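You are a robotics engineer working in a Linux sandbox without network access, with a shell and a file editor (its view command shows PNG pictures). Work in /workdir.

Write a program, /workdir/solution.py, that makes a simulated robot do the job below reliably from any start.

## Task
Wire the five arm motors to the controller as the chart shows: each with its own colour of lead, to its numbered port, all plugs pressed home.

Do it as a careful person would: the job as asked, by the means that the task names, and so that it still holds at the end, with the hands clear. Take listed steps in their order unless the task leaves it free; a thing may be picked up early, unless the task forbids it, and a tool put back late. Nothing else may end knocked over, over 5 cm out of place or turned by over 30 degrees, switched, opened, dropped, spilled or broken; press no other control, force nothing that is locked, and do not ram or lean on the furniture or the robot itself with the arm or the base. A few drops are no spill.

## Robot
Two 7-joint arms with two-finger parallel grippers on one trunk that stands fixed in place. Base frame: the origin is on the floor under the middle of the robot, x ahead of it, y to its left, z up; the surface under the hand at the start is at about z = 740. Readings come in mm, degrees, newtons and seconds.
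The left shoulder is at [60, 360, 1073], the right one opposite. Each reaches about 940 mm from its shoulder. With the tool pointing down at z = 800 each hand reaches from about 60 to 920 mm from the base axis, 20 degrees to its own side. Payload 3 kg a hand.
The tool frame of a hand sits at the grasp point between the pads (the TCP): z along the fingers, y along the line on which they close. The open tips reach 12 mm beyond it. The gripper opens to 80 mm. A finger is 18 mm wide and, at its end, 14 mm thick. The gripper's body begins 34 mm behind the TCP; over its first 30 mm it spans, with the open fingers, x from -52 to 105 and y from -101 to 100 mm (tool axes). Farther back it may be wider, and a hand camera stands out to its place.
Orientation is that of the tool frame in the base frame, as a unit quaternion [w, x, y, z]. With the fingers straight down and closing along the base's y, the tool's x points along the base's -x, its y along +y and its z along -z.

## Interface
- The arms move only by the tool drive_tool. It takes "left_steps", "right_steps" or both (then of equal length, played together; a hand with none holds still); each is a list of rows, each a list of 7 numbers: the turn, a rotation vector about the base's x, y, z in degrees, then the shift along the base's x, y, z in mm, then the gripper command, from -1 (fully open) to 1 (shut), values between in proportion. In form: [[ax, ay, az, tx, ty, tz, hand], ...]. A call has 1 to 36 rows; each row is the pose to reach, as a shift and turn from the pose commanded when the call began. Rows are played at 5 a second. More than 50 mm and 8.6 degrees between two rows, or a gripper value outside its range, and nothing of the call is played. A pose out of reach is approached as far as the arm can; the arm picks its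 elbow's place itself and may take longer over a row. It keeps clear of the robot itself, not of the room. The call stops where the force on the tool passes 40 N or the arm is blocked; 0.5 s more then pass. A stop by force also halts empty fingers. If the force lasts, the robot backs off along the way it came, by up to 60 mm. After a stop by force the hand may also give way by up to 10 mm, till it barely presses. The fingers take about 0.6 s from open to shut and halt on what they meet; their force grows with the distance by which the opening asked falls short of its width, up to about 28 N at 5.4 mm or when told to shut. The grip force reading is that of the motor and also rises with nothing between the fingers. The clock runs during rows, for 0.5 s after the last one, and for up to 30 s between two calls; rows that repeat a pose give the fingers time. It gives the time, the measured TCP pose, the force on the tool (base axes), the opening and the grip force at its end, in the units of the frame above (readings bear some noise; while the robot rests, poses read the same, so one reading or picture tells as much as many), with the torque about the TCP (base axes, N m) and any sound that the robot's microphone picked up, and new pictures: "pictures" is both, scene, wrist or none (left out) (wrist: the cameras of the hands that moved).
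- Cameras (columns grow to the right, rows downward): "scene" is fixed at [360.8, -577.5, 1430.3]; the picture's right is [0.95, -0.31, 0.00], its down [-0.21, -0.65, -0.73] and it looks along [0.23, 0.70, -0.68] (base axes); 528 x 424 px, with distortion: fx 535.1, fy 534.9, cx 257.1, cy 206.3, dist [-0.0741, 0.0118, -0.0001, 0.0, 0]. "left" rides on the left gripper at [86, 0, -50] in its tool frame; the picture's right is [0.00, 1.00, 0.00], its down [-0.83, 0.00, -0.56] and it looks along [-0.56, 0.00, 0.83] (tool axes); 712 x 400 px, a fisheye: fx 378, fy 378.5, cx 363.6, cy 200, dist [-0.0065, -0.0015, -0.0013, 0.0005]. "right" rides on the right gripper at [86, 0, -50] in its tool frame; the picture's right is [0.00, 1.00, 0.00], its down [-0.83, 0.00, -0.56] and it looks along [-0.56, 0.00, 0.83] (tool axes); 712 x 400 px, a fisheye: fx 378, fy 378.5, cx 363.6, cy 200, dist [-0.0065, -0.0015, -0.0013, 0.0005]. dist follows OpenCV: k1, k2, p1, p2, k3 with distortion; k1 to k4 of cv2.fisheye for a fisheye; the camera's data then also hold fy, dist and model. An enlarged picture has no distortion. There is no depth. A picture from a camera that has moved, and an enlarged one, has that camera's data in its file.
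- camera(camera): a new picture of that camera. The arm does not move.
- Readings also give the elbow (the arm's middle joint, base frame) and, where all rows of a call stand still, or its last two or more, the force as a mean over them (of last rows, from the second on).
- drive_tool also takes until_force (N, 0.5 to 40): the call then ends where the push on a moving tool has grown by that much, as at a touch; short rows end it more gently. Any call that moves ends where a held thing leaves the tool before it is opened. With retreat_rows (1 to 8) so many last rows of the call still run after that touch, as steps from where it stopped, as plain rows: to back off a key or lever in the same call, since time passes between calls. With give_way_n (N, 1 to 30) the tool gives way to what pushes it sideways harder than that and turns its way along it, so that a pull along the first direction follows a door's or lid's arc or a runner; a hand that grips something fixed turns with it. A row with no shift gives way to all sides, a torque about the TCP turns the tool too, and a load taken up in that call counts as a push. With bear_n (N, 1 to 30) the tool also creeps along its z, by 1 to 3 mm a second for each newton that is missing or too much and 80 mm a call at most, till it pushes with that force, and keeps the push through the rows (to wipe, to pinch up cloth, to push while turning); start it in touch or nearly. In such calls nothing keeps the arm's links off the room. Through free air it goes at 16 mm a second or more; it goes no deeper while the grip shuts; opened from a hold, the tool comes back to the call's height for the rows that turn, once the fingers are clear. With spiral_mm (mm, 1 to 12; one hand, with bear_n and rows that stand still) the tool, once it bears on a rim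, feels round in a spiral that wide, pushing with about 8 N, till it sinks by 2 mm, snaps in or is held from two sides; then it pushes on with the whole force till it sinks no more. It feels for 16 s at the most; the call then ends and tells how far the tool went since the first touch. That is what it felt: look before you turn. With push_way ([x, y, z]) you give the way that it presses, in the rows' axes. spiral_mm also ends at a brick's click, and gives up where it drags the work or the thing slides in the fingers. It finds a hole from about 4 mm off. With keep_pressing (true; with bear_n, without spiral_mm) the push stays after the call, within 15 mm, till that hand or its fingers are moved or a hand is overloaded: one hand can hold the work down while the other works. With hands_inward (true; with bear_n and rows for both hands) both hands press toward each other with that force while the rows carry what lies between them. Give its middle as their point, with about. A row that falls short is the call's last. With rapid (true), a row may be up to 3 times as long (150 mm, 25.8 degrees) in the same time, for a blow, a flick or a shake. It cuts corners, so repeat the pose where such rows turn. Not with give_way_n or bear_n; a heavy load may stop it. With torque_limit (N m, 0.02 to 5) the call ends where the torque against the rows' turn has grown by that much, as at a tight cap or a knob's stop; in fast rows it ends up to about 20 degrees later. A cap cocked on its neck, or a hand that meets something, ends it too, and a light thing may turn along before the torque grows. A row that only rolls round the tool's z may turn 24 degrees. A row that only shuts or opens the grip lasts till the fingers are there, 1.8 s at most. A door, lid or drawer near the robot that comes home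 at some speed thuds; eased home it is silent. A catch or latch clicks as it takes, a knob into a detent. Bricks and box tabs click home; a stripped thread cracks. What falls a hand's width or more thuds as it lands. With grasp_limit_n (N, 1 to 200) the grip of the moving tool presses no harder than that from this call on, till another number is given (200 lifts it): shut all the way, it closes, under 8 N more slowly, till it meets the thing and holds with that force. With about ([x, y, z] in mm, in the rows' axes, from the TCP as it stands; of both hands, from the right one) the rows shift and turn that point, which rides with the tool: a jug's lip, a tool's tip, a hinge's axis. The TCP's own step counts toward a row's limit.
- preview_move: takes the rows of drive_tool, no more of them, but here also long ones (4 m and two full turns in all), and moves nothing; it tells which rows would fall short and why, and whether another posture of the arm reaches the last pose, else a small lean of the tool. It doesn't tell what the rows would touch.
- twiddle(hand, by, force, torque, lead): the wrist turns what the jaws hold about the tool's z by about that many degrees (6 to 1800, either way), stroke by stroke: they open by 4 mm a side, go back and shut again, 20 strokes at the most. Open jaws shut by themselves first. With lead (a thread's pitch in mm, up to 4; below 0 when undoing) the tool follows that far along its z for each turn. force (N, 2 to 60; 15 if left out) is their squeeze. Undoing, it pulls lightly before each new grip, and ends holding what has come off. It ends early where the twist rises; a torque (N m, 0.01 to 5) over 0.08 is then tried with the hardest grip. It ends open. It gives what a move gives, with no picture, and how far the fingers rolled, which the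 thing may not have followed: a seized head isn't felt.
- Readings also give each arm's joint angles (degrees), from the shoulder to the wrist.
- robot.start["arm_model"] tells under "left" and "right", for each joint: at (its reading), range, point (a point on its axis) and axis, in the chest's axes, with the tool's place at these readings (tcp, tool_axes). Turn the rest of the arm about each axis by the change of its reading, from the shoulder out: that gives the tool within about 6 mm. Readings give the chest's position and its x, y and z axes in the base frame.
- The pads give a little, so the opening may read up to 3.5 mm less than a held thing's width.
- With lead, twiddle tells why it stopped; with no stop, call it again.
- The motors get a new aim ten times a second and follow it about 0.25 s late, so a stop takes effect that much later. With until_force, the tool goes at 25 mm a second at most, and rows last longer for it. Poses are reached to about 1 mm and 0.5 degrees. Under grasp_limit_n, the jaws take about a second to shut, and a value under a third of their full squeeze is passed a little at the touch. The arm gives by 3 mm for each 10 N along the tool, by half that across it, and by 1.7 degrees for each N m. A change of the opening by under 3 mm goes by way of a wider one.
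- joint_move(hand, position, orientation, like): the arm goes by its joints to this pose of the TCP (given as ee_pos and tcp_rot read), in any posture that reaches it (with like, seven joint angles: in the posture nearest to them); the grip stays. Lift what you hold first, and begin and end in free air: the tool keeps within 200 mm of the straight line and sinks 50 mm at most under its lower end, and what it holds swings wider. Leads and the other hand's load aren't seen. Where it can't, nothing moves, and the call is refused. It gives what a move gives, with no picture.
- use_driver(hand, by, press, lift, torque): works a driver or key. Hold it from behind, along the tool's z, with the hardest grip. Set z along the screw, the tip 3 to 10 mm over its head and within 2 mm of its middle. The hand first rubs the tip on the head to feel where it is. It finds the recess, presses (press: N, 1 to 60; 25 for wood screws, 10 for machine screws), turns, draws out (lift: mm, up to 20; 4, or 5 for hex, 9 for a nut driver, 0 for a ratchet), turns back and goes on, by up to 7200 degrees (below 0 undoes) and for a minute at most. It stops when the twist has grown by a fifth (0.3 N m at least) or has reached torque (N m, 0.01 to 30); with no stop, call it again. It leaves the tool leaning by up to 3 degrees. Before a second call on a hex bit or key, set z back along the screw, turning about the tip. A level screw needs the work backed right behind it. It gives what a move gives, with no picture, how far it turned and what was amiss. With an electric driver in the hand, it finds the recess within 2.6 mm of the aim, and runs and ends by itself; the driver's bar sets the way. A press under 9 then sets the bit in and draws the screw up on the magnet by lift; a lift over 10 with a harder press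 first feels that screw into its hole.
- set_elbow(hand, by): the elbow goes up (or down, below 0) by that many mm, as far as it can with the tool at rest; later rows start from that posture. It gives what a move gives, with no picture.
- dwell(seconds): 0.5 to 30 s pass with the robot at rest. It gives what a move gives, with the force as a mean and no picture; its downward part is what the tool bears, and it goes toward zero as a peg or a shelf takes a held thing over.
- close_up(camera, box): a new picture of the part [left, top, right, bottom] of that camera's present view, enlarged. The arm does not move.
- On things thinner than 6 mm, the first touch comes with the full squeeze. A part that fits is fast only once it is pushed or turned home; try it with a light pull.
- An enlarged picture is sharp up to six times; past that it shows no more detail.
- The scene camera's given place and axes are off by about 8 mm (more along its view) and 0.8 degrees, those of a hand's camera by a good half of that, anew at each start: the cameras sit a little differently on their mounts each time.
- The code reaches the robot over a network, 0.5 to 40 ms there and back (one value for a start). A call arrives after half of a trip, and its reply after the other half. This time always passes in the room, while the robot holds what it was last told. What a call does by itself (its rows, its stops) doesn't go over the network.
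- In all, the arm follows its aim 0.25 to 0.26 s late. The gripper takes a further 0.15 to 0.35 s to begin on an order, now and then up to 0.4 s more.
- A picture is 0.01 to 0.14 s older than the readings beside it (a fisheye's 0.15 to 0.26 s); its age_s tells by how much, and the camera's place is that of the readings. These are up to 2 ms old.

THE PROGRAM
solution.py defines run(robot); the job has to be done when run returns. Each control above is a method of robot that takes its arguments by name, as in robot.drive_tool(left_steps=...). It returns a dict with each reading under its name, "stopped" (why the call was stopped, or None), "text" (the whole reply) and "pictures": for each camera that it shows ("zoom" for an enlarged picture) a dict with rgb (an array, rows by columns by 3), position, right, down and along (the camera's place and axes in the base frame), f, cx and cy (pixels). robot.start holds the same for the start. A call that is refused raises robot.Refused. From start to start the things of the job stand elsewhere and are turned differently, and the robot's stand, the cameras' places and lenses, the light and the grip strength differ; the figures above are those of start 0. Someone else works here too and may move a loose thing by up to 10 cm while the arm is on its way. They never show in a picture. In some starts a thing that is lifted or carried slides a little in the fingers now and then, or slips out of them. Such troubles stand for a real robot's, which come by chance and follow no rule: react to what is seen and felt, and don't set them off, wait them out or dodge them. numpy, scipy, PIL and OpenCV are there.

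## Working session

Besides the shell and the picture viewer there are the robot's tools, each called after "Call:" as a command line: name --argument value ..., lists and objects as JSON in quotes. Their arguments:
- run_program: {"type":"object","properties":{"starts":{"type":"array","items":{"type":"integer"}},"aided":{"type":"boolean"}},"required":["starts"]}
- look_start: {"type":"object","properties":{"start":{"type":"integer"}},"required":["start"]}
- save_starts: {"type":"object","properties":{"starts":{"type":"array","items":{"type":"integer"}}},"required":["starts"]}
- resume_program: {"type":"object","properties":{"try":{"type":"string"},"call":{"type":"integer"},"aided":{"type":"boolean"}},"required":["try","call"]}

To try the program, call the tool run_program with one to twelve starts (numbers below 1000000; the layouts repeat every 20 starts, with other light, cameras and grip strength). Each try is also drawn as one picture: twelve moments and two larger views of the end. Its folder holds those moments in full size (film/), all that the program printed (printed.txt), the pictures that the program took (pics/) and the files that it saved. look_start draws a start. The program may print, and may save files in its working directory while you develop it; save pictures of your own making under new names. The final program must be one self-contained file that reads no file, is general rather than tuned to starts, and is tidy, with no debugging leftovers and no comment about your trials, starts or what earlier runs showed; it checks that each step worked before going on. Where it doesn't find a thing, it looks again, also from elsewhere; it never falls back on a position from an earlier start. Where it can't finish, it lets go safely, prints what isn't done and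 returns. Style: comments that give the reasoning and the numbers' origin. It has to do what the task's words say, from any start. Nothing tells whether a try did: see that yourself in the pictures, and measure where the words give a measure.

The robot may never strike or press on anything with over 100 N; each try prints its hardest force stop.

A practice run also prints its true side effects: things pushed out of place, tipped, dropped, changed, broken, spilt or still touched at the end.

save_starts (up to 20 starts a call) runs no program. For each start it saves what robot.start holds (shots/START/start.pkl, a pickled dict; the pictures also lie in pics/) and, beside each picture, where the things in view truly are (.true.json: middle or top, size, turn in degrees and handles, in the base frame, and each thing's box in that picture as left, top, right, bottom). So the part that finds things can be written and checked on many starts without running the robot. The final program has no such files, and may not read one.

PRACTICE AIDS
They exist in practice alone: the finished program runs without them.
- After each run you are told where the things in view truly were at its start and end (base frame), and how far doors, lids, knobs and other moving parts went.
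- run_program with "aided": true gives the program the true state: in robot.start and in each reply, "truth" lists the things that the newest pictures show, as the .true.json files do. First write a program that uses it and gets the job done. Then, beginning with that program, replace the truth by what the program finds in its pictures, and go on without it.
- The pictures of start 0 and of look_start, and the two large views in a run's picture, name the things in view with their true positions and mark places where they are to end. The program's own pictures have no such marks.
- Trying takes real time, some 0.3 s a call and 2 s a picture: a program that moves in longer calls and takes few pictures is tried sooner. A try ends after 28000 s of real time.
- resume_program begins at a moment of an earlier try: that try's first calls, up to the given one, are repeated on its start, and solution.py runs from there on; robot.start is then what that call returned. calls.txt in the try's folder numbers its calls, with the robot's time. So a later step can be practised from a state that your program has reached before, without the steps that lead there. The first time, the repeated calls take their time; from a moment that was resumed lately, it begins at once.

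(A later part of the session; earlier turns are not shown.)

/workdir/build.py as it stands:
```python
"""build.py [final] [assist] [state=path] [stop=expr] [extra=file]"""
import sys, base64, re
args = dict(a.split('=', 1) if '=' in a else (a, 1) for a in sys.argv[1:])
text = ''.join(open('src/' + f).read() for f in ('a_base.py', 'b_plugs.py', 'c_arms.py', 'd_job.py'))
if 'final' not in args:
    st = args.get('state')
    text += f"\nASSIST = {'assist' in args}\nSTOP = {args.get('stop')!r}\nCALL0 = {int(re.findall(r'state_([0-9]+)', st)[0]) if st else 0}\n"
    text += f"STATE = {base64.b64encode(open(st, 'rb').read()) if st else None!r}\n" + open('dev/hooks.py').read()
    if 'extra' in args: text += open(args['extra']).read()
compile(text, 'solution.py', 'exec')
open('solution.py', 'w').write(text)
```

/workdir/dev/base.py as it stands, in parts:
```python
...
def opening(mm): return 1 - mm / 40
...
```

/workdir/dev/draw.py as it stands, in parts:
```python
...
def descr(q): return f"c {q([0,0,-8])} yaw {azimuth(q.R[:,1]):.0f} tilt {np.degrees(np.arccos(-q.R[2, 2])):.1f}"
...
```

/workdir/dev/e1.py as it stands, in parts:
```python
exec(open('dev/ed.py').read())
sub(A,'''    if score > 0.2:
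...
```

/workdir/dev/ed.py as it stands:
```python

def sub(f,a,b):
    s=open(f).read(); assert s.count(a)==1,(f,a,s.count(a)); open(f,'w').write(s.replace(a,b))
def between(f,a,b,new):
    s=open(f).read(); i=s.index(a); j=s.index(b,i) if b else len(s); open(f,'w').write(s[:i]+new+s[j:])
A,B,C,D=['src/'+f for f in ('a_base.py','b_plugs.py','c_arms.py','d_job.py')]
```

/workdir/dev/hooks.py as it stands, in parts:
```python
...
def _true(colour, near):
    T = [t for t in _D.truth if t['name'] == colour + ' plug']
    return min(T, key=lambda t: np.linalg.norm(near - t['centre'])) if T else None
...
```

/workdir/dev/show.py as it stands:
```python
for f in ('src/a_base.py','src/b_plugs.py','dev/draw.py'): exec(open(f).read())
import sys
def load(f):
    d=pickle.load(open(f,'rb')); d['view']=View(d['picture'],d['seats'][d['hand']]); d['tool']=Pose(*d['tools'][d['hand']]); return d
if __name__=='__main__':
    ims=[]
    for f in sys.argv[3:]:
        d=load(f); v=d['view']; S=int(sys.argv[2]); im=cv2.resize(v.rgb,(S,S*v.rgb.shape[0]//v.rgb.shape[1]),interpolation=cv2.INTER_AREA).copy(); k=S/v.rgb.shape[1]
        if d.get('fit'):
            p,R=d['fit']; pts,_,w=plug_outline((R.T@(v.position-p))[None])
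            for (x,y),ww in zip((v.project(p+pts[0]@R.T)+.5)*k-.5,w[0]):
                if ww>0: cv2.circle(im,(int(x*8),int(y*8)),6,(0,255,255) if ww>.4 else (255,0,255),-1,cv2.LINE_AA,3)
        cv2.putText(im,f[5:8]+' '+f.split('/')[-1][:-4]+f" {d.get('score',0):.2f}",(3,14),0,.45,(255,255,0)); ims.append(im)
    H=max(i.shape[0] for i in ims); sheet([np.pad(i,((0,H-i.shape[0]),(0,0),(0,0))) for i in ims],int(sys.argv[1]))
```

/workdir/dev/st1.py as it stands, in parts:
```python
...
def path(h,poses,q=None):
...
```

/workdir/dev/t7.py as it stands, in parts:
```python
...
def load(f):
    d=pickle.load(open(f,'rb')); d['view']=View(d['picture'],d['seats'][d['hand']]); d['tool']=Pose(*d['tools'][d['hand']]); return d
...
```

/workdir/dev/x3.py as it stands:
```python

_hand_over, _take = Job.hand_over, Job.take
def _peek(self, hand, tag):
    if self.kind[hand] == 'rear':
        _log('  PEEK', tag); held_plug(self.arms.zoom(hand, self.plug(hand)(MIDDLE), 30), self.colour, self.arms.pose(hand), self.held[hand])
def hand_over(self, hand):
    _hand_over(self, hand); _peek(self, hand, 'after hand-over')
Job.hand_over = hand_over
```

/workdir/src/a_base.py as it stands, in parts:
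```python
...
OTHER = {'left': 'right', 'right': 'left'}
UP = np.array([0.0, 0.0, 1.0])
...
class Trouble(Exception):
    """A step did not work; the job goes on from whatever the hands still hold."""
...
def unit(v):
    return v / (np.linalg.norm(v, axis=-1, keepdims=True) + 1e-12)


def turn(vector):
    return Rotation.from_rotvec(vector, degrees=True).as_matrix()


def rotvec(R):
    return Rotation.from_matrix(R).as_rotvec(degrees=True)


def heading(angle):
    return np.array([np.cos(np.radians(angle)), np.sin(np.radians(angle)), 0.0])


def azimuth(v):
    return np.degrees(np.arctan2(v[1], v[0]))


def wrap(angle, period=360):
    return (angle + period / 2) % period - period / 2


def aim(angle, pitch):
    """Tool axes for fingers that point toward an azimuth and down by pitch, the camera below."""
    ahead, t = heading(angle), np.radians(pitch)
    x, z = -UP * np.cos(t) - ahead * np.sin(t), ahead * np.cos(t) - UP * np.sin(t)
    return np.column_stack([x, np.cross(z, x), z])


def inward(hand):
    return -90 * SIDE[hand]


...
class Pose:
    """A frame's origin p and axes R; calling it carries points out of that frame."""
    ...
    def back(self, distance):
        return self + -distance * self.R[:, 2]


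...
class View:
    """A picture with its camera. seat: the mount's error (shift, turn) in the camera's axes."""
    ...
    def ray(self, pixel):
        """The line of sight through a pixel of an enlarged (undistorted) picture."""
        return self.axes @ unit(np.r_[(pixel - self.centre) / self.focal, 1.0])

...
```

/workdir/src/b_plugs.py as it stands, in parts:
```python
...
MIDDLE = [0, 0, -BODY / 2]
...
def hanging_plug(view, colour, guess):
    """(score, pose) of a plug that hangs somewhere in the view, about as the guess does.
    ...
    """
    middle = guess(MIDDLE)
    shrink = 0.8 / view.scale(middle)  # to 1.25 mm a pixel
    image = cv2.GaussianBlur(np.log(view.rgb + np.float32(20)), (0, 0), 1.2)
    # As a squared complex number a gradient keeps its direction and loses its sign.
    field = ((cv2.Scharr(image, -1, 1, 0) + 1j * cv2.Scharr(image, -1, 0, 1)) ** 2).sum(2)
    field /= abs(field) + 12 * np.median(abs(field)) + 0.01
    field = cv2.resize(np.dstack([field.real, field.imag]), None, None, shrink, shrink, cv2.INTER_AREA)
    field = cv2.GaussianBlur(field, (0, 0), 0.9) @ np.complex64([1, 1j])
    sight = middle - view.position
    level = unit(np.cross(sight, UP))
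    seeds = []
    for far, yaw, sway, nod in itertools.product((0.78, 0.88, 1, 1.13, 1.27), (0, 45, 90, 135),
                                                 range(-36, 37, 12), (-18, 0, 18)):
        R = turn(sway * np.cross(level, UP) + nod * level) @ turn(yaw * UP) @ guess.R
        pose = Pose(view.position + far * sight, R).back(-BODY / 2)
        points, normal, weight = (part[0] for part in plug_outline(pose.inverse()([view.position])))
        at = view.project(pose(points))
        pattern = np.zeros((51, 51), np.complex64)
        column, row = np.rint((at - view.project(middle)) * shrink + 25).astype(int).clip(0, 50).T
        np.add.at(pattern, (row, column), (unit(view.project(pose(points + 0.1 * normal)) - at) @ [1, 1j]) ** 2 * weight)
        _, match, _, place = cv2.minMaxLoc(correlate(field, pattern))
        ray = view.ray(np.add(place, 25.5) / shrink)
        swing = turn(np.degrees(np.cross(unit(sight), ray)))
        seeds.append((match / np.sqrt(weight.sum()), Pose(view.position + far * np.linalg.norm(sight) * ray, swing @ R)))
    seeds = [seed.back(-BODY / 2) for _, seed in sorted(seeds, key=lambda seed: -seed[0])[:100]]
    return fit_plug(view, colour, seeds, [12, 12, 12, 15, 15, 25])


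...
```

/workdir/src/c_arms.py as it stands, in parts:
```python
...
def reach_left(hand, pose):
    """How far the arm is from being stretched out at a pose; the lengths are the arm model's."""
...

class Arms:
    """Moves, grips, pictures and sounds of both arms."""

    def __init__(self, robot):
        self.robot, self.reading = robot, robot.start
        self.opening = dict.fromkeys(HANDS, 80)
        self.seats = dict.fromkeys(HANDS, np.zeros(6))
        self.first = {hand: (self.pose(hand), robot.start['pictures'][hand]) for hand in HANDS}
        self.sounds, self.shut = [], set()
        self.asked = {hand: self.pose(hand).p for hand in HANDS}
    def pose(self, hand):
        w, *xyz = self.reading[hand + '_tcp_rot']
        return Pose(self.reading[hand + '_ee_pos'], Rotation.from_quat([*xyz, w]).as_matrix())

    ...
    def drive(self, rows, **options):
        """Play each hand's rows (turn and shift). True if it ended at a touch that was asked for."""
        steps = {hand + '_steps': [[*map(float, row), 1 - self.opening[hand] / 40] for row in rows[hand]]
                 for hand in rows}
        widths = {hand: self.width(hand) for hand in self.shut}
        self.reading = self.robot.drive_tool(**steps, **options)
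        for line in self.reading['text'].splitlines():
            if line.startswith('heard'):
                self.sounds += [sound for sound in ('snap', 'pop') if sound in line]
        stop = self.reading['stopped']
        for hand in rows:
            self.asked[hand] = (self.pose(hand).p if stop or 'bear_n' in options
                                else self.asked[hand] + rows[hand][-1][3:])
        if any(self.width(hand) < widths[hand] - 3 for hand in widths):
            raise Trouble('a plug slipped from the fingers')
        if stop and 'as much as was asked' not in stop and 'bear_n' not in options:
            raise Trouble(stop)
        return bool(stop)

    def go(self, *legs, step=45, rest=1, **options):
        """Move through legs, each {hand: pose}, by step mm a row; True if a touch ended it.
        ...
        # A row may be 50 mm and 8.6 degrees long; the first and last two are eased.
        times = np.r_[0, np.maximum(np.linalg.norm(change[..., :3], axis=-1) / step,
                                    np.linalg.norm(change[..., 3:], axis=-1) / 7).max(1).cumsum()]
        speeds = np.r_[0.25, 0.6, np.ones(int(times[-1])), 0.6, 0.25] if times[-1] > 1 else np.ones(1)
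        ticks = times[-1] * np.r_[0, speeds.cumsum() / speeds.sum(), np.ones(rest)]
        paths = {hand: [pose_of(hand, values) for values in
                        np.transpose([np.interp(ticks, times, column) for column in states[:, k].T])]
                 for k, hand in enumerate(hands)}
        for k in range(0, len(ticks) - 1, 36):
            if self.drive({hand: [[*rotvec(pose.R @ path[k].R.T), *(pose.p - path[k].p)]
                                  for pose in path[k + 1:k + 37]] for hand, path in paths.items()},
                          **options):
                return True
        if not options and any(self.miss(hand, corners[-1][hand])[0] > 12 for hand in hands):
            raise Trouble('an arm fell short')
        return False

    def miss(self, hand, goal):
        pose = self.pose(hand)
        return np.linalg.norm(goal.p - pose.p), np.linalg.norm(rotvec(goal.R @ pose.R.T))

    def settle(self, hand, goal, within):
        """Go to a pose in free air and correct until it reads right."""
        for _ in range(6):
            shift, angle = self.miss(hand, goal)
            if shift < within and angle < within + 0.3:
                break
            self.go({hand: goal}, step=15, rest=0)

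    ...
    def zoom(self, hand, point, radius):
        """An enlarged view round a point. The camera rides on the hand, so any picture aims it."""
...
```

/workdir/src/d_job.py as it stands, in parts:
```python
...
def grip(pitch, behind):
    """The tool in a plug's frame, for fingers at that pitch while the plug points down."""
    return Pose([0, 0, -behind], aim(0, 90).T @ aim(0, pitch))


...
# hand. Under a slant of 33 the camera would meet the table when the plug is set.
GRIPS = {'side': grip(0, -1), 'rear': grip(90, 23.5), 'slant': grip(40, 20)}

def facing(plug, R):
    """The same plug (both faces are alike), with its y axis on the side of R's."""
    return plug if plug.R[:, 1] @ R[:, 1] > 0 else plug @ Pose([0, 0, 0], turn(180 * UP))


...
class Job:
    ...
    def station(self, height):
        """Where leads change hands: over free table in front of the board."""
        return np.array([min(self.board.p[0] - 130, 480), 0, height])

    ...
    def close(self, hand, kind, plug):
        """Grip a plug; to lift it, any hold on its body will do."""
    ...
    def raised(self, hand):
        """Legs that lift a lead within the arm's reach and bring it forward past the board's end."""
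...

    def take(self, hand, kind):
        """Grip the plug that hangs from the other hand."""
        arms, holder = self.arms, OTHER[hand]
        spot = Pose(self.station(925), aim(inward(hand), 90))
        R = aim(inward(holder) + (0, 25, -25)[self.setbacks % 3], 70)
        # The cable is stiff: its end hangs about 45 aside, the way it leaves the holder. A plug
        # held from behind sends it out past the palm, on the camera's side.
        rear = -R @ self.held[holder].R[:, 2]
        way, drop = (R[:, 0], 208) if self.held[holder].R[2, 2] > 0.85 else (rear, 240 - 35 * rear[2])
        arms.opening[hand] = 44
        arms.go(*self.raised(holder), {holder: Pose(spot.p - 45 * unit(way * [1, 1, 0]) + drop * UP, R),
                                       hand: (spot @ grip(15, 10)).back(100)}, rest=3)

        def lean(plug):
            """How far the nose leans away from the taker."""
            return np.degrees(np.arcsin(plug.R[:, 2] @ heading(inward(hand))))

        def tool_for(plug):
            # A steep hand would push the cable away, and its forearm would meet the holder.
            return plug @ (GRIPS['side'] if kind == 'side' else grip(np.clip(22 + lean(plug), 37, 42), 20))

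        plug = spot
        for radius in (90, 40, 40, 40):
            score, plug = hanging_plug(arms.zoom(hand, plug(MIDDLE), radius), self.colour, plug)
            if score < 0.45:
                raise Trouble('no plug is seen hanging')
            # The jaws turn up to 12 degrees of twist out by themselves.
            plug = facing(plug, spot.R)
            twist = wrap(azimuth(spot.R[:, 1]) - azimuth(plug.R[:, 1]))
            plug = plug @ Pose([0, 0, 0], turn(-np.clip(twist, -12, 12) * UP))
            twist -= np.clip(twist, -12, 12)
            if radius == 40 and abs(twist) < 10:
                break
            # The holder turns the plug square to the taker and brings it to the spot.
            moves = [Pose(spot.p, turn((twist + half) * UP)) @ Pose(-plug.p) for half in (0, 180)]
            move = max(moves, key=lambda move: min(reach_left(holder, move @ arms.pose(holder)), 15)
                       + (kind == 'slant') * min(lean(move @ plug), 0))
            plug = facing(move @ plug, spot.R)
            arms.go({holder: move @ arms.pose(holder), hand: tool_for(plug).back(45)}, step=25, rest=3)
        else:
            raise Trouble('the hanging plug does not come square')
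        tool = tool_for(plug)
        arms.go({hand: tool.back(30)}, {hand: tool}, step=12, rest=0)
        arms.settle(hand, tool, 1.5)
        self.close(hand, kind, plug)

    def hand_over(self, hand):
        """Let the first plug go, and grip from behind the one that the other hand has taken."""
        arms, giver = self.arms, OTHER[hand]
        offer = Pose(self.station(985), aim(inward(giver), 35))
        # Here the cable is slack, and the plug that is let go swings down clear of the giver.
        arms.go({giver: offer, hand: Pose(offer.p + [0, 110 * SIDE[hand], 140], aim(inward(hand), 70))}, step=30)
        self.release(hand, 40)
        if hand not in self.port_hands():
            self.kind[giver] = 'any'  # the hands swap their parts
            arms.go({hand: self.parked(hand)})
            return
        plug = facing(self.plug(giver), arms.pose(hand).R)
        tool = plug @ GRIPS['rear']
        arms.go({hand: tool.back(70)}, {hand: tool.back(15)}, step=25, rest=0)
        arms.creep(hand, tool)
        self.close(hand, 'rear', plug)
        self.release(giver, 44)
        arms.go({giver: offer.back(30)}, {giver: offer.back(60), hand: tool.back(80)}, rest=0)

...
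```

View /workdir/runs/016_start20/film.png

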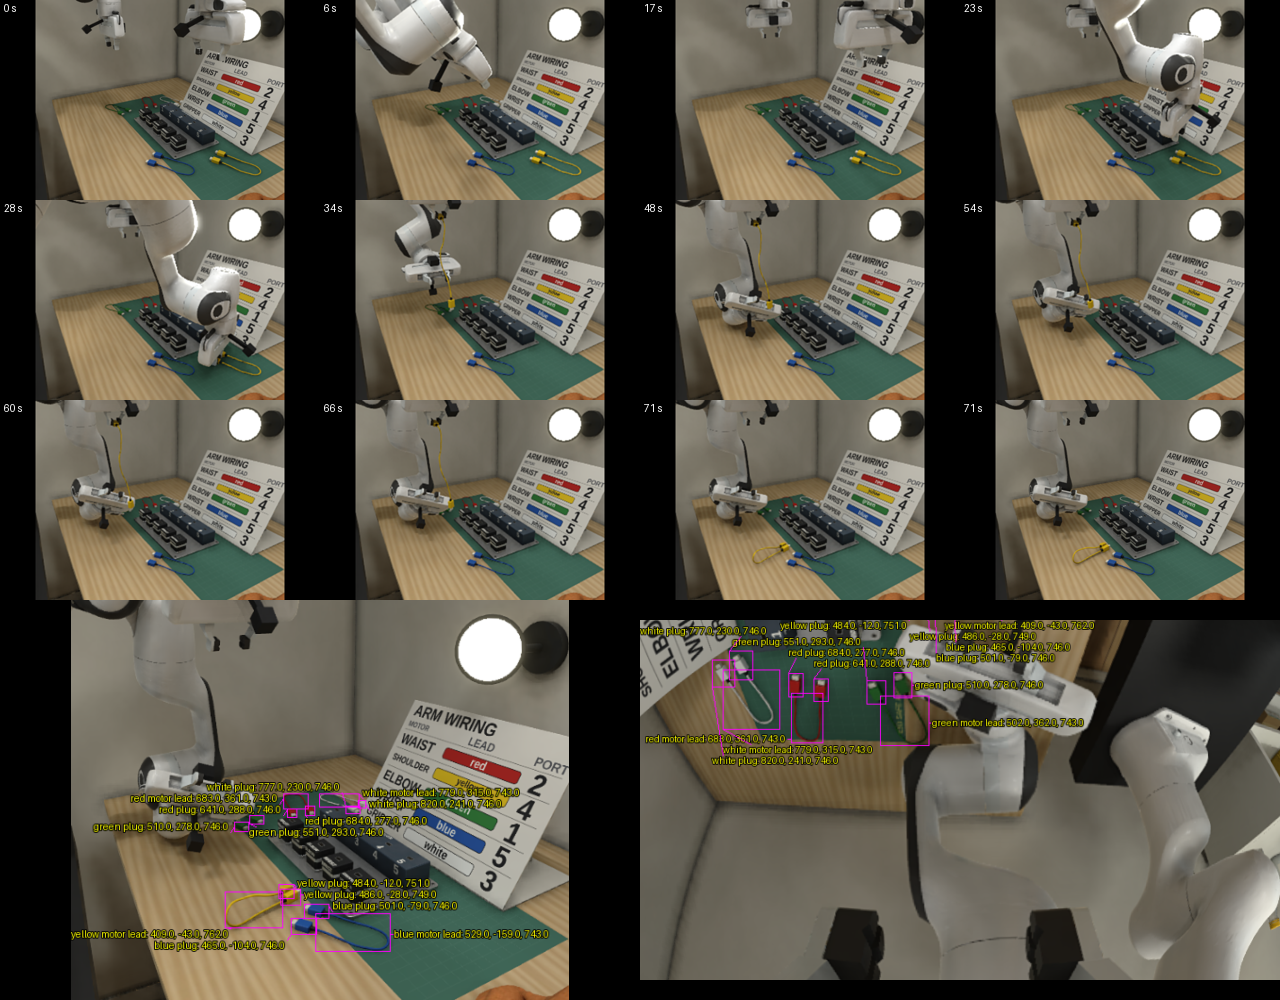

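```bash
cd /workdir && ls runs/016_start20/*.pkl && python3 dev/show.py 3 420 runs/016_start20/*hang*.pkl
```

```text
runs/016_start20/013_calib_None.pkl
runs/016_start20/013_chart_None.pkl
runs/016_start20/015_lying_yellow.pkl
runs/016_start20/016_lying_yellow.pkl
runs/016_start20/018_lying_yellow.pkl
runs/016_start20/023_hang_yellow.pkl
runs/016_start20/025_hang_yellow.pkl
runs/016_start20/027_hang_yellow.pkl
runs/016_start20/state_13.pkl
runs/016_start20/state_21.pkl
```

View /workdir/m.png

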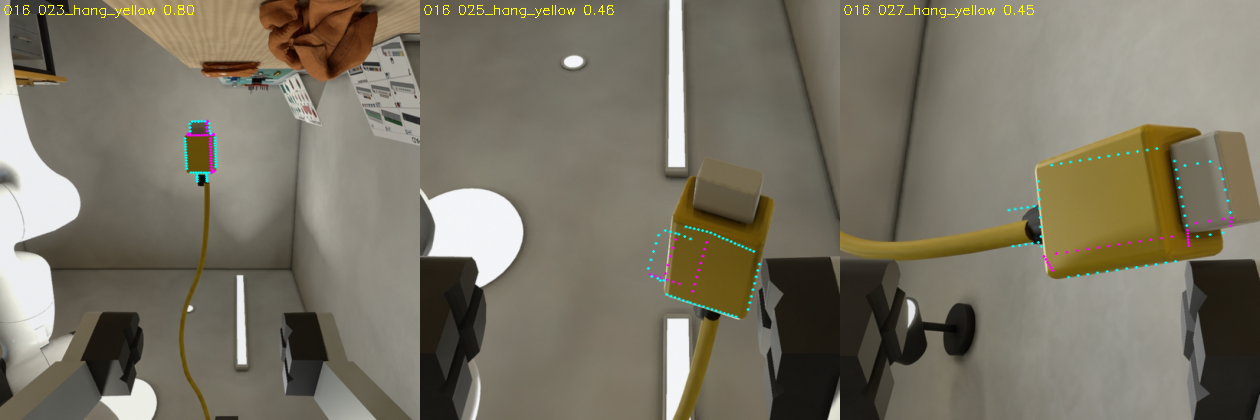

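```bash
cd /workdir && cat > dev/x4.py <<'E'

def _run(robot):
    job = Job(robot); arms = job.arms
    hand, holder = 'left', 'right'
    spot = Pose(job.station(925), aim(inward(hand), 90))
    R = aim(inward(holder), 70)
    rear = -R @ job.held[holder].R[:, 2]
    way, drop = (rear, 240 - 35 * rear[2])
    arms.opening[hand] = 44
    arms.go(*job.raised(holder), {holder: Pose(spot.p - 45 * unit(way * [1, 1, 0]) + drop * UP, R), hand: (spot @ grip(15, 10)).back(100)}, rest=0)
    def watch(n):
        for k in range(n):
            rep = robot.camera(camera='left'); t = _true('yellow', spot.p); print(k, rep.get('time_s'), t['centre'], t['yaw'], t.get('tilt')); _time.sleep(0.2)
    watch(20)
    arms.go({holder: arms.pose(holder) + [12, 42, 13]}, step=25, rest=0)
    watch(16)
E
python3 build.py state=runs/016_start20/state_21.pkl extra=dev/x4.py
```

```text
(no output)
```

Call:
resume_program --try "016_start20" --call 21 --aided true

```text
start 20: the program ran to its end; ended at 44 s after 38 calls; force stops 0; side effects: yellow motor lead a is still touched; picture: runs/017_start20/film.png
truly, at the start (base frame, mm): red motor lead middle [683.0, 361.0, 743.0]; red plug middle [641.0, 288.0, 746.0], turned -14.0 degrees; red plug middle [684.0, 277.0, 746.0], turned -15.0 degrees; yellow motor lead middle [700.0, -257.0, 743.0]; yellow plug middle [644.0, -192.0, 746.0], turned 26.0 degrees; yellow plug middle [684.0, -173.0, 746.0], turned 26.0 degrees; green motor lead middle [502.0, 362.0, 743.0]; green plug middle [510.0, 278.0, 746.0], turned 21.0 degrees; green plug middle [551.0, 293.0, 746.0], turned 20.0 degrees; blue motor lead middle [529.0, -159.0, 743.0]; blue plug middle [465.0, -104.0, 746.0], turned 35.0 degrees; blue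 plug middle [501.0, -79.0, 746.0], turned 35.0 degrees; white motor lead middle [779.0, 315.0, 743.0]; white plug middle [777.0, 230.0, 746.0], turned 14.0 degrees; white plug middle [820.0, 241.0, 746.0], turned 14.0 degrees; wiring chart middle [859.0, -21.0, 873.0], turned -90.0 degrees
truly, at the end (base frame, mm): red motor lead middle [683.0, 361.0, 743.0]; red plug middle [641.0, 288.0, 746.0], turned -14.0 degrees; red plug middle [684.0, 277.0, 746.0], turned -15.0 degrees; yellow motor lead middle [455.0, 35.0, 1071.0]; yellow plug middle [462.0, 95.0, 1184.0], turned 0.0 degrees; yellow plug middle [473.0, 30.0, 931.0], turned -159.0 degrees; green motor lead middle [502.0, 362.0, 743.0]; green plug middle [510.0, 278.0, 746.0], turned 21.0 degrees; green plug middle [551.0, 293.0, 746.0], turned 20.0 degrees; blue motor lead middle [529.0, -159.0, 743.0]; blue plug middle [465.0, -104.0, 746.0], turned 35.0 degrees; blue plug middle [501.0, -79.0, 746.0], turned 35.0 degrees; white motor lead middle [779.0, 315.0, 743.0]; white plug middle [777.0, 230.0, 746.0], turned 14.0 degrees; white plug middle [820.0, 241.0, 746.0], turned 14.0 degrees; wiring chart middle [859.0, -21.0, 873.0], turned -90.0 degrees
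0 None [512.0, 38.0, 933.0] -147.0 26
1 None [505.0, 29.0, 929.0] -148.0 22
2 None [498.0, 23.0, 926.0] -150.0 19
3 None [492.0, 18.0, 924.0] -151.0 17
4 None [488.0, 14.0, 922.0] -152.0 15
5 None [484.0, 10.0, 921.0] -153.0 14
6 None [481.0, 8.0, 920.0] -154.0 13
7 None [478.0, 6.0, 920.0] -155.0 12
8 None [476.0, 4.0, 920.0] -155.0 11
9 None [474.0, 2.0, 919.0] -156.0 10
10 None [473.0, 1.0, 919.0] -156.0 10
11 None [472.0, 0.0, 919.0] -156.0 9
12 None [471.0, -1.0, 919.0] -157.0 9
13 None [470.0, -2.0, 919.0] -157.0 9
14 None [469.0, -3.0, 919.0] -157.0 8
15 None [468.0, -3.0, 918.0] -157.0 8
16 None [467.0, -4.0, 918.0] -157.0 8
17 None [467.0, -4.0, 918.0] -158.0 8
18 None [466.0, -5.0, 918.0] -158.0 8
19 None [466.0, -5.0, 918.0] -158.0 8
0 None [468.0, 12.0, 932.0] -162.0 5
1 None [469.0, 16.0, 932.0] -162.0 4
2 None [470.0, 19.0, 931.0] -161.0 4
3 None [470.0, 21.0, 931.0] -161.0 4
4 None [471.0, 22.0, 931.0] -160.0 4
5 None [471.0, 24.0, 931.0] -160.0 5
6 None [471.0, 25.0, 931.0] -160.0 5
7 None [472.0, 26.0, 931.0] -160.0 5
8 None [472.0, 26.0, 931.0] -160.0 5
9 None [472.0, 27.0, 931.0] -160.0 5
10 None [472.0, 28.0, 931.0] -160.0 5
11 None [473.0, 29.0, 931.0] -160.0 5
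12 None [473.0, 30.0, 931.0] -159.0 5
13 None [473.0, 30.0, 931.0] -159.0 5
14 None [473.0, 30.0, 931.0] -159.0 5
15 None [473.0, 30.0, 931.0] -159.0 5
END #59 t39.9 real 108s cpu 1s []
```

```bash
cd /workdir && python3 - <<'E'
exec(open('dev/ed.py').read())
sub(B,"""    field = cv2.GaussianBlur(field, (0, 0), 0.9) @ np.complex64([1, 1j])
""","""    field = np.pad(cv2.GaussianBlur(field, (0, 0), 0.9) @ np.complex64([1, 1j]), 20)
""")
sub(B,"ray = view.ray(np.add(place, 25.5) / shrink)","ray = view.ray(np.add(place, 25.5 - 20) / shrink)")
between(D,"    def take(self, hand, kind):","    def hand_over(",'''    def take(self, hand, kind):
        """Grip the plug that hangs from the other hand."""
        arms, holder = self.arms, OTHER[hand]
        spot = Pose(self.station(950), aim(inward(hand), 90))
        R = aim(inward(holder) + (0, 25, -25)[self.setbacks % 3], 70)
        # The cable is stiff: its end hangs about 45 aside, the way it leaves the holder. A plug
        # held from behind sends it out past the palm, on the camera's side.
        rear = -R @ self.held[holder].R[:, 2]
        way, drop = (R[:, 0], 208) if self.held[holder].R[2, 2] > 0.85 else (rear, 240 - 35 * rear[2])
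        arms.opening[hand] = 54
        arms.go(*self.raised(holder), {holder: Pose(spot.p - 45 * unit(way * [1, 1, 0]) + drop * UP, R),
                                       hand: (spot @ grip(15, 10)).back(110)}, rest=8)

        def lean(plug):
            """How far the nose leans away from the taker."""
            return np.degrees(np.arcsin(plug.R[:, 2] @ heading(inward(hand))))

        def tool_for(plug):
            # A hand that points up has its wrist at the table. A steep one would push the cable
            # away, and its forearm would meet the holder.
            if kind == 'side':
                return plug @ grip(max(lean(plug) - 10, 0), -1)
            return plug @ grip(np.clip(22 + lean(plug), 37, 42), 20)

        # After each move the hanging end creeps on for some 4 s, so two looks have to agree.
        plug = spot
        for look in range(8):
            last = plug
            score, plug = hanging_plug(arms.zoom(hand, last(MIDDLE), 55 if look else 90), self.colour, last)
            if score < 0.5 or plug.R[2, 2] > -0.75:
                raise Trouble('no plug is seen hanging')
            # The jaws turn up to 12 degrees of twist out by themselves.
            plug = facing(plug, spot.R)
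            twist = wrap(azimuth(spot.R[:, 1]) - azimuth(plug.R[:, 1]))
            plug = plug @ Pose([0, 0, 0], turn(-np.clip(twist, -12, 12) * UP))
            twist -= np.clip(twist, -12, 12)
            if abs(twist) > 10 or np.linalg.norm(plug.p - spot.p) > 50 or lean(plug) * (kind == 'slant') < -15:
                # The holder turns the plug square to the taker and brings it to the spot.
                moves = [Pose(spot.p, turn((twist + half) * UP)) @ Pose(-plug.p) for half in (0, 180)]
                move = max(moves, key=lambda move: min(reach_left(holder, move @ arms.pose(holder)), 15)
                           + (kind == 'slant') * min(lean(move @ plug), 0))
                plug = facing(move @ plug, spot.R)
                arms.go({holder: move @ arms.pose(holder), hand: tool_for(plug).back(65)}, step=25, rest=8)
            elif look and np.linalg.norm(plug(MIDDLE) - last(MIDDLE)) < 3:
                break
            else:
                arms.go({hand: tool_for(plug).back(50)}, step=25)
        else:
            raise Trouble('the hanging plug does not come square and to rest')
        tool = tool_for(plug)
        arms.go({hand: tool.back(30)}, {hand: tool}, step=12, rest=0)
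        arms.settle(hand, tool, 1.5)
        self.close(hand, kind, plug)

''')
sub(D,"""GRIPS = {'side': grip(0, -1), 'rear'""","""GRIPS = {'side': grip(0, -1), 'rear'""")
sub(C,"""        for k in range(0, len(ticks) - 1, 36):
            if self.drive({hand: [[*rotvec(pose.R @ path[k].R.T), *(pose.p - path[k].p)]
                                  for pose in path[k + 1:k + 37]] for hand, path in paths.items()},
                          **options):
                return True
""","""        for k in range(0, len(ticks) - 1, 36):
            stop = self.drive({hand: rows_for(path[k], path[k + 1:k + 37]) for hand, path in paths.items()},
                              **options)
            if stop and 'as much as was asked' in stop:
                return True
            if stop:
                # The way the arms came is the only one that is known to be free.
                k = min(range(len(ticks)), key=lambda k: sum(sum(self.miss(hand, paths[hand][k])) for hand in hands))
                self.drive({hand: rows_for(self.pose(hand), path[k::-1][:4]) for hand, path in paths.items()})
                raise Trouble(stop)
""")
sub(C,"""        if stop and 'as much as was asked' not in stop and 'bear_n' not in options:
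            raise Trouble(stop)
        return bool(stop)
""","""        return stop
""")
sub(C,'''"""Play each hand's rows (turn and shift). True if it ended at a touch that was asked for."""''','''"""Play each hand's rows (turn and shift); returns why the call was stopped, or None."""''')
sub(C,'''class Arms:
''','''def rows_for(start, poses):
    return [[*rotvec(pose.R @ start.R.T), *(pose.p - start.p)] for pose in poses]


class Arms:
''')
sub(D,"offer = Pose(self.station(985)","offer = Pose(self.station(985)")
E
python3 - <<'E'
import time
for f in ('src/a_base.py','src/b_plugs.py','dev/draw.py'): exec(open('/workdir/'+f).read())
import glob
for f in sorted(glob.glob('/workdir/runs/016_start20/*hang*.pkl')):
    d=pickle.load(open(f,'rb')); v=View(d['picture'],d['seats'][d['hand']]); t=time.time()
    s,q=hanging_plug(v,d['colour'],Pose(*d['guess'])); print(f[-20:],round(s,2),descr(q),round(time.time()-t,1),[ (t['centre'],t['yaw']) for t in d['truth'] if t['name']=='yellow plug'])
E
python3 build.py state=runs/016_start20/state_21.pkl extra=dev/x3.py "stop=job.setbacks>1"
```

```text
/023_hang_yellow.pkl 0.8 c [437.7 -41.8 919.5] yaw 10 tilt 3.8 2.3 [([451.0, 53.0, 1171.0], 0.0), ([442.0, -31.0, 919.0], -164.0)]
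/025_hang_yellow.pkl 0.73 c [468.4  12.4 935. ] yaw 18 tilt 5.0 1.2 [([464.0, 95.0, 1184.0], 0.0), ([469.0, 18.0, 931.0], -161.0)]
/027_hang_yellow.pkl 0.45 c [456.8  15.3 907.6] yaw 90 tilt 43.9 1.2 [([367.0, 55.0, 1139.0], 58.0), ([438.0, 24.0, 887.0], -103.0)]
```

Call:
resume_program --try "016_start20" --call 21 --aided true

```text
start 20: the program ran to its end; ended at 101 s after 54 calls; force stops 0; side effects: none; picture: runs/018_start20/film.png
truly, at the start (base frame, mm): red motor lead middle [683.0, 361.0, 743.0]; red plug middle [641.0, 288.0, 746.0], turned -14.0 degrees; red plug middle [684.0, 277.0, 746.0], turned -15.0 degrees; yellow motor lead middle [700.0, -257.0, 743.0]; yellow plug middle [644.0, -192.0, 746.0], turned 26.0 degrees; yellow plug middle [684.0, -173.0, 746.0], turned 26.0 degrees; green motor lead middle [502.0, 362.0, 743.0]; green plug middle [510.0, 278.0, 746.0], turned 21.0 degrees; green plug middle [551.0, 293.0, 746.0], turned 20.0 degrees; blue motor lead middle [529.0, -159.0, 743.0]; blue plug middle [465.0, -104.0, 746.0], turned 35.0 degrees; blue plug middle [501.0, -79.0, 746.0], turned 35.0 degrees; white motor lead middle [779.0, 315.0, 743.0]; white plug middle [777.0, 230.0, 746.0], turned 14.0 degrees; white plug middle [820.0, 241.0, 746.0], turned 14.0 degrees; wiring chart middle [859.0, -21.0, 873.0], turned -90.0 degrees
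truly, at the end (base frame, mm): red motor lead middle [683.0, 361.0, 743.0]; red plug middle [641.0, 288.0, 746.0], turned -14.0 degrees; red plug middle [684.0, 277.0, 746.0], turned -15.0 degrees; yellow motor lead middle [477.0, -9.0, 864.0]; yellow plug middle [448.0, -8.0, 793.0], turned -4.0 degrees; yellow plug middle [492.0, -28.0, 788.0], turned -4.0 degrees; green motor lead middle [502.0, 362.0, 743.0]; green plug middle [510.0, 278.0, 746.0], turned 21.0 degrees; green plug middle [551.0, 293.0, 746.0], turned 20.0 degrees; blue motor lead middle [529.0, -159.0, 743.0]; blue plug middle [465.0, -104.0, 746.0], turned 35.0 degrees; blue plug middle [501.0, -79.0, 746.0], turned 35.0 degrees; white motor lead middle [779.0, 315.0, 743.0]; white plug middle [777.0, 230.0, 746.0], turned 14.0 degrees; white plug middle [820.0, 241.0, 746.0], turned 14.0 degrees; wiring chart middle [859.0, -21.0, 873.0], turned -90.0 degrees
yellow lead: an arm fell short
REGROUP #50 t81.8 yellow setbacks 1 afresh False {'left': 'slant', 'right': 'rear'} []
yellow lead: an arm fell short
REGROUP #52 t83.5 yellow setbacks 2 afresh False {'left': None, 'right': 'rear'} []
yellow lead: an arm fell short
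REGROUP #54 t85.0 yellow setbacks 3 afresh True {'left': None, 'right': 'rear'} []
yellow lead: an arm fell short
REGROUP #56 t86.5 yellow setbacks 4 afresh False {'left': None, 'right': 'rear'} []
yellow lead: an arm fell short
REGROUP #58 t88.0 yellow setbacks 5 afresh False {'left': None, 'right': 'rear'} []
yellow lead: an arm fell short
REGROUP #60 t89.5 yellow setbacks 6 afresh True {'left': None, 'right': 'rear'} []
yellow lead: an arm fell short
REGROUP #62 t90.9 yellow setbacks 7 afresh False {'left': None, 'right': 'rear'} []
yellow lead: an arm fell short
REGROUP #64 t92.4 yellow setbacks 8 afresh False {'left': None, 'right': 'rear'} []
yellow lead: an arm fell short
REGROUP #66 t93.9 yellow setbacks 9 afresh True {'left': None, 'right': 'rear'} []
yellow lead: an arm fell short
REGROUP #68 t95.4 yellow setbacks 10 afresh True {'left': None, 'right': 'rear'} []
yellow lead: an arm fell short
REGROUP #70 t96.8 yellow setbacks 11 afresh True {'left': None, 'right': 'rear'} []
yellow lead: an arm fell short
REGROUP #72 t98.3 yellow setbacks 12 afresh True {'left': None, 'right': 'rear'} []
yellow lead: an arm fell short
Giving up: an arm fell short
Not done: SHOULDER by the yellow lead to port 4
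Not done: ELBOW by the green lead to port 1
Not done: GRIPPER by the white lead to port 3
Not done: WAIST by the red lead to port 2
Not done: WRIST by the blue lead to port 5
END #75 t100.9 real 175s cpu 12s []
```

```bash
cd /workdir && cut -c1-260 runs/018_start20/log.txt | head -60
```

```text
STEP #21 t0 yellow {'left': None, 'right': 'any'} [] 21:06:27
 #22 t35.2 n33  l [452.2, 106.0, 989.0] F[0.1, -0.4, 0.2] w53.6 q[  43   -2  -31  149   91   70 -146] r [451.1, 46.0, 1202.0] F[-0.1, -0.8, 0.2] w16.1 q[ 31  -8  10 113  18  63 -56]
  hang #23 0.76 guess [450.8   0.  958. ] c [452.4 -46.1 946.3] yaw 12 tilt 10 | true [432.0, -36.0, 945.0] yaw 14 tilt 5
 #24 t39.9 n9  l [452.7, 1.0, 929.2] F[0.3, -0.6, 0.2] w53.6 q[  43   27  -22  139  118  101 -164]
  hang #25 0.69 guess [452.4 -46.1 946.3] c [459.2 -23.9 946.2] yaw 19 tilt 5 | true [460.0, -19.0, 943.0] yaw 20 tilt 5
 #26 t43.0 n6  l [452.8, 25.4, 936.8] F[-0.6, 0.5, -0.2] w53.6 q[  46   17  -24  146  121   88 -166]
  hang #27 0.62 guess [459.2 -23.9 946.2] c [461.7 -14.8 943.5] yaw 16 tilt 5 | true [462.0, -14.0, 943.0] yaw 21 tilt 5
 #28 t45.4 n2  l [458.6, 35.2, 935.7] F[-0.2, 1.0, -1.1] w53.6 q[  45   17  -26  145  115   87 -164]
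  hang #29 0.67 guess [461.7 -14.8 943.5] c [461.6 -16.3 944.6] yaw 19 tilt 5 | true [462.0, -14.0, 943.0] yaw 21 tilt 5
 #30 t48.9 n8  l [463.3, -15.4, 935.4] F[-0.4, -0.2, 0.3] w53.6 q[  48   18  -21  142  125   82 -164]
 #31 t50.4 n1  l [463.3, -15.4, 935.9] F[-1.2, 0.5, -0.1] w16.4 q[  48   18  -21  142  125   82 -164]
STEP #31 t50.4 yellow {'left': 'side', 'right': 'any'} [] 21:07:18
 #32 t53.0 n10  l [451.1, -0.0, 985.2] F[0.2, -0.4, 0.0] w15.9 q[  54    0  -20  140   89   42 -129] r [450.0, -111.1, 1124.5] F[-0.1, 0.1, 1.1] w16.1 q[ 26 -22   1 137  22  58 -73]
 #33 t54.1 n1  r [449.9, -111.1, 1124.6] F[-0.4, -0.4, -0.5] w39.9 q[ 26 -22   1 137  22  58 -73]
 #34 t56.5 n9  r [451.2, -22.1, 1016.7] F[0.5, 0.0, 0.0] w39.9 q[ 37  -7   0 141  53  35 -95]
 #35 t58.2 n6 {'until_force': 7} r [450.5, -15.2, 1005.2] F[-0.4, 0.7, 0.1] w39.9 q[ 37  -5   0 141  55  34 -96]
 #36 t59.5 n1  r [450.8, -15.3, 1005.3] F[1.8, -0.3, 0.2] w16.0 q[ 37  -5   0 141  55  34 -96]
 #37 t60.7 n1  l [450.8, -0.1, 985.3] F[-1.0, -0.3, 0.8] w44.3 q[  54    0  -20  140   89   42 -129]
 #38 t62.4 n6  l [450.2, 49.3, 1018.4] F[0.1, 0.3, 0.1] w44.3 q[  50   -9  -22  145   78   44 -123] r [450.2, -61.0, 1070.2] F[-0.2, -0.1, -0.2] w16.0 q[ 33 -16  -2 143  45  42 -89]
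  PEEK after hand-over
  held #39 0.48 moved [-0.7 -0.2 -4.9] [ -0.3 -21.5  -0.2] c [ 450.6  -55.5 1059.2] yaw -0 tilt 56 | true [450.0, -46.0, 1060.0] yaw 1 tilt 37
STEP #39 t62.4 yellow {'left': None, 'right': 'rear'} [] 21:07:53
 #40 t66.2 n15  l [450.6, 106.8, 988.8] F[0.0, 0.5, -0.8] w54.2 q[  44   -2  -32  149   91   70 -146] r [450.5, 45.1, 1158.2] F[-1.1, 0.3, -0.8] w16.0 q[ 32  -8  10 118  19  57 -57]
  hang #41 0.75 guess [450.8   0.  958. ] c [466.3  10.3 951.4] yaw 54 tilt 13 | true [466.0, 10.0, 952.0] yaw 39 tilt 13
 #42 t72.2 n17  l [445.6, 63.4, 996.8] F[0.6, 0.9, 0.4] w54.2 q[  49   -7  -25  148   93   52 -145] r [461.6, 38.2, 1164.2] F[-0.6, 0.2, -0.3] w16.0 q[ 28 -11  16 122   6  48  -8]
  hang #43 0.75 guess [449.9   1.6 957.8] c [452.1  -2.  956.2] yaw -3 tilt 9 | true [452.0, 2.0, 956.0] yaw -3 tilt 13
 #44 t74.4 n2  l [447.1, 42.3, 993.7] F[-0.4, 0.2, 0.3] w54.2 q[  51   -6  -21  146   93   43 -141]
  hang #45 0.70 guess [452.1  -2.  956.2] c [451.3  -2.4 955.9] yaw -2 tilt 10 | true [451.0, 2.0, 956.0] yaw -3 tilt 14
 #46 t79.0 n8  l [449.9, -1.2, 967.6] F[-0.2, -0.3, -0.3] w54.2 q[ 134  -13  -98  141   97   32 -148]
 #47 t80.6 n1  l [449.9, -1.1, 967.6] F[0.6, -0.4, 0.0] w16.0 q[ 134  -13  -98  141   97   32 -148]
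STEP #47 t80.6 yellow {'left': 'slant', 'right': 'rear'} [] 21:08:36
  held #48 0.71 moved [ 0.5  0.3 -2.2] [ 0.1 -9.3  0.3] c [451.7   0.9 956.4] yaw -0 tilt 17 | true [452.0, 2.0, 956.0] yaw -1 tilt 14
  held #49 0.46 moved [-6.3  0.1  1.8] [-0.1 -0.3  0. ] c [ 469.9   47.6 1149.4] yaw -42 tilt 20 | true [469.0, 47.0, 1150.0] yaw -40 tilt 22
 #50 t81.8 n19  l [452.1, -0.1, 966.6] F[0.0, 0.1, 0.0] w16.0 q[ 135  -13  -98  141   97   32 -148] r [463.2, 37.1, 1162.9] F[0.5, -0.2, -0.1] w16.0 q[ 27 -10  16 122   6  48  -7]
REGROUP #50 t81.8 yellow setbacks 1 afresh False {'left': 'slant', 'right': 'rear'} []
 #51 t82.8 n1  l [452.0, -0.1, 966.5] F[0.0, 0.1, -0.3] w34.3 q[ 134  -13  -98  141   98   31 -148]
 #52 t83.5 n19  l [452.0, -0.1, 966.5] F[0.1, 0.3, 0.7] w34.3 q[ 134  -13  -98  141   98   31 -148]
REGROUP #52 t83.5 yellow setbacks 2 afresh False {'left': None, 'right': 'rear'} []
 #53 t84.3 n1  l [452.0, -0.1, 966.5] F[0.7, 0.0, 0.5] w34.3 q[ 134  -13  -98  141   98   31 -148]
 #54 t85.0 n21  l [452.0, -0.1, 966.5] F[0.9, 0.1, -0.2] w34.3 q[ 134  -13  -98  141   98   31 -148]
REGROUP #54 t85.0 yellow setbacks 3 afresh True {'left': None, 'right': 'rear'} []
 #55 t85.8 n1  l [452.0, -0.1, 966.5] F[-0.1, -0.4, 0.2] w34.3 q[ 134  -13  -98  141   98   31 -148]
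 #56 t86.5 n21  l [452.0, -0.1, 966.5] F[0.0, -0.1, 0.4] w34.3 q[ 134  -13  -98  141   98   31 -148]
REGROUP #56 t86.5 yellow setbacks 4 afresh False {'left': None, 'right': 'rear'} []
 #57 t87.2 n1  l [452.0, -0.1, 966.5] F[0.0, 0.4, 0.2] w34.3 q[ 134  -13  -98  141   98   31 -148]
 #58 t88.0 n21  l [452.0, -0.1, 966.5] F[0.1, -0.2, 0.2] w34.3 q[ 134  -13  -98  141   98   31 -148]
REGROUP #58 t88.0 yellow setbacks 5 afresh False {'left': None, 'right': 'rear'} []
 #59 t88.7 n1  l [452.0, -0.1, 966.5] F[0.3, -0.5, -1.7] w34.3 q[ 134  -13  -98  141   98   31 -148]
 #60 t89.5 n21  l [452.0, -0.1, 966.5] F[-0.6, 0.4, 0.2] w34.3 q[ 134  -13  -98  141   98   31 -148]
REGROUP #60 t89.5 yellow setbacks 6 afresh True {'left': None, 'right': 'rear'} []
 #61 t90.2 n1  l [452.0, -0.1, 966.5] F[-0.5, -0.1, -0.5] w34.3 q[ 134  -13  -98  141   98   31 -148]
 #62 t90.9 n21  l [452.0, -0.1, 966.5] F[-0.3, 0.2, 0.6] w34.3 q[ 134  -13  -98  141   98   31 -148]
REGROUP #62 t90.9 yellow setbacks 7 afresh False {'left': None, 'right': 'rear'} []
 #63 t91.7 n1  l [452.0, -0.1, 966.5] F[0.6, -1.1, 0.2] w34.3 q[ 134  -13  -98  141   98   31 -148]
 #64 t92.4 n21  l [452.0, -0.1, 966.5] F[-0.1, 0.0, -0.4] w34.3 q[ 134  -13  -98  141   98   31 -148]
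REGROUP #64 t92.4 yellow setbacks 8 afresh False {'left': None, 'right': 'rear'} []
 #65 t93.1 n1  l [452.0, -0.1, 966.5] F[0.2, 1.0, 0.5] w34.3 q[ 134  -13  -98  141   98   31 -148]
 #66 t93.9 n21  l [452.0, -0.1, 966.5] F[0.2, -0.1, -0.5] w34.3 q[ 134  -13  -98  141   98   31 -148]
REGROUP #66 t93.9 yellow setbacks 9 afresh True {'left': None, 'right': 'rear'} []
 #67 t94.6 n1  l [452.0, -0.1, 966.5] F[-0.1, -0.3, 0.1] w34.3 q[ 134  -13  -98  141   98   31 -148]
```

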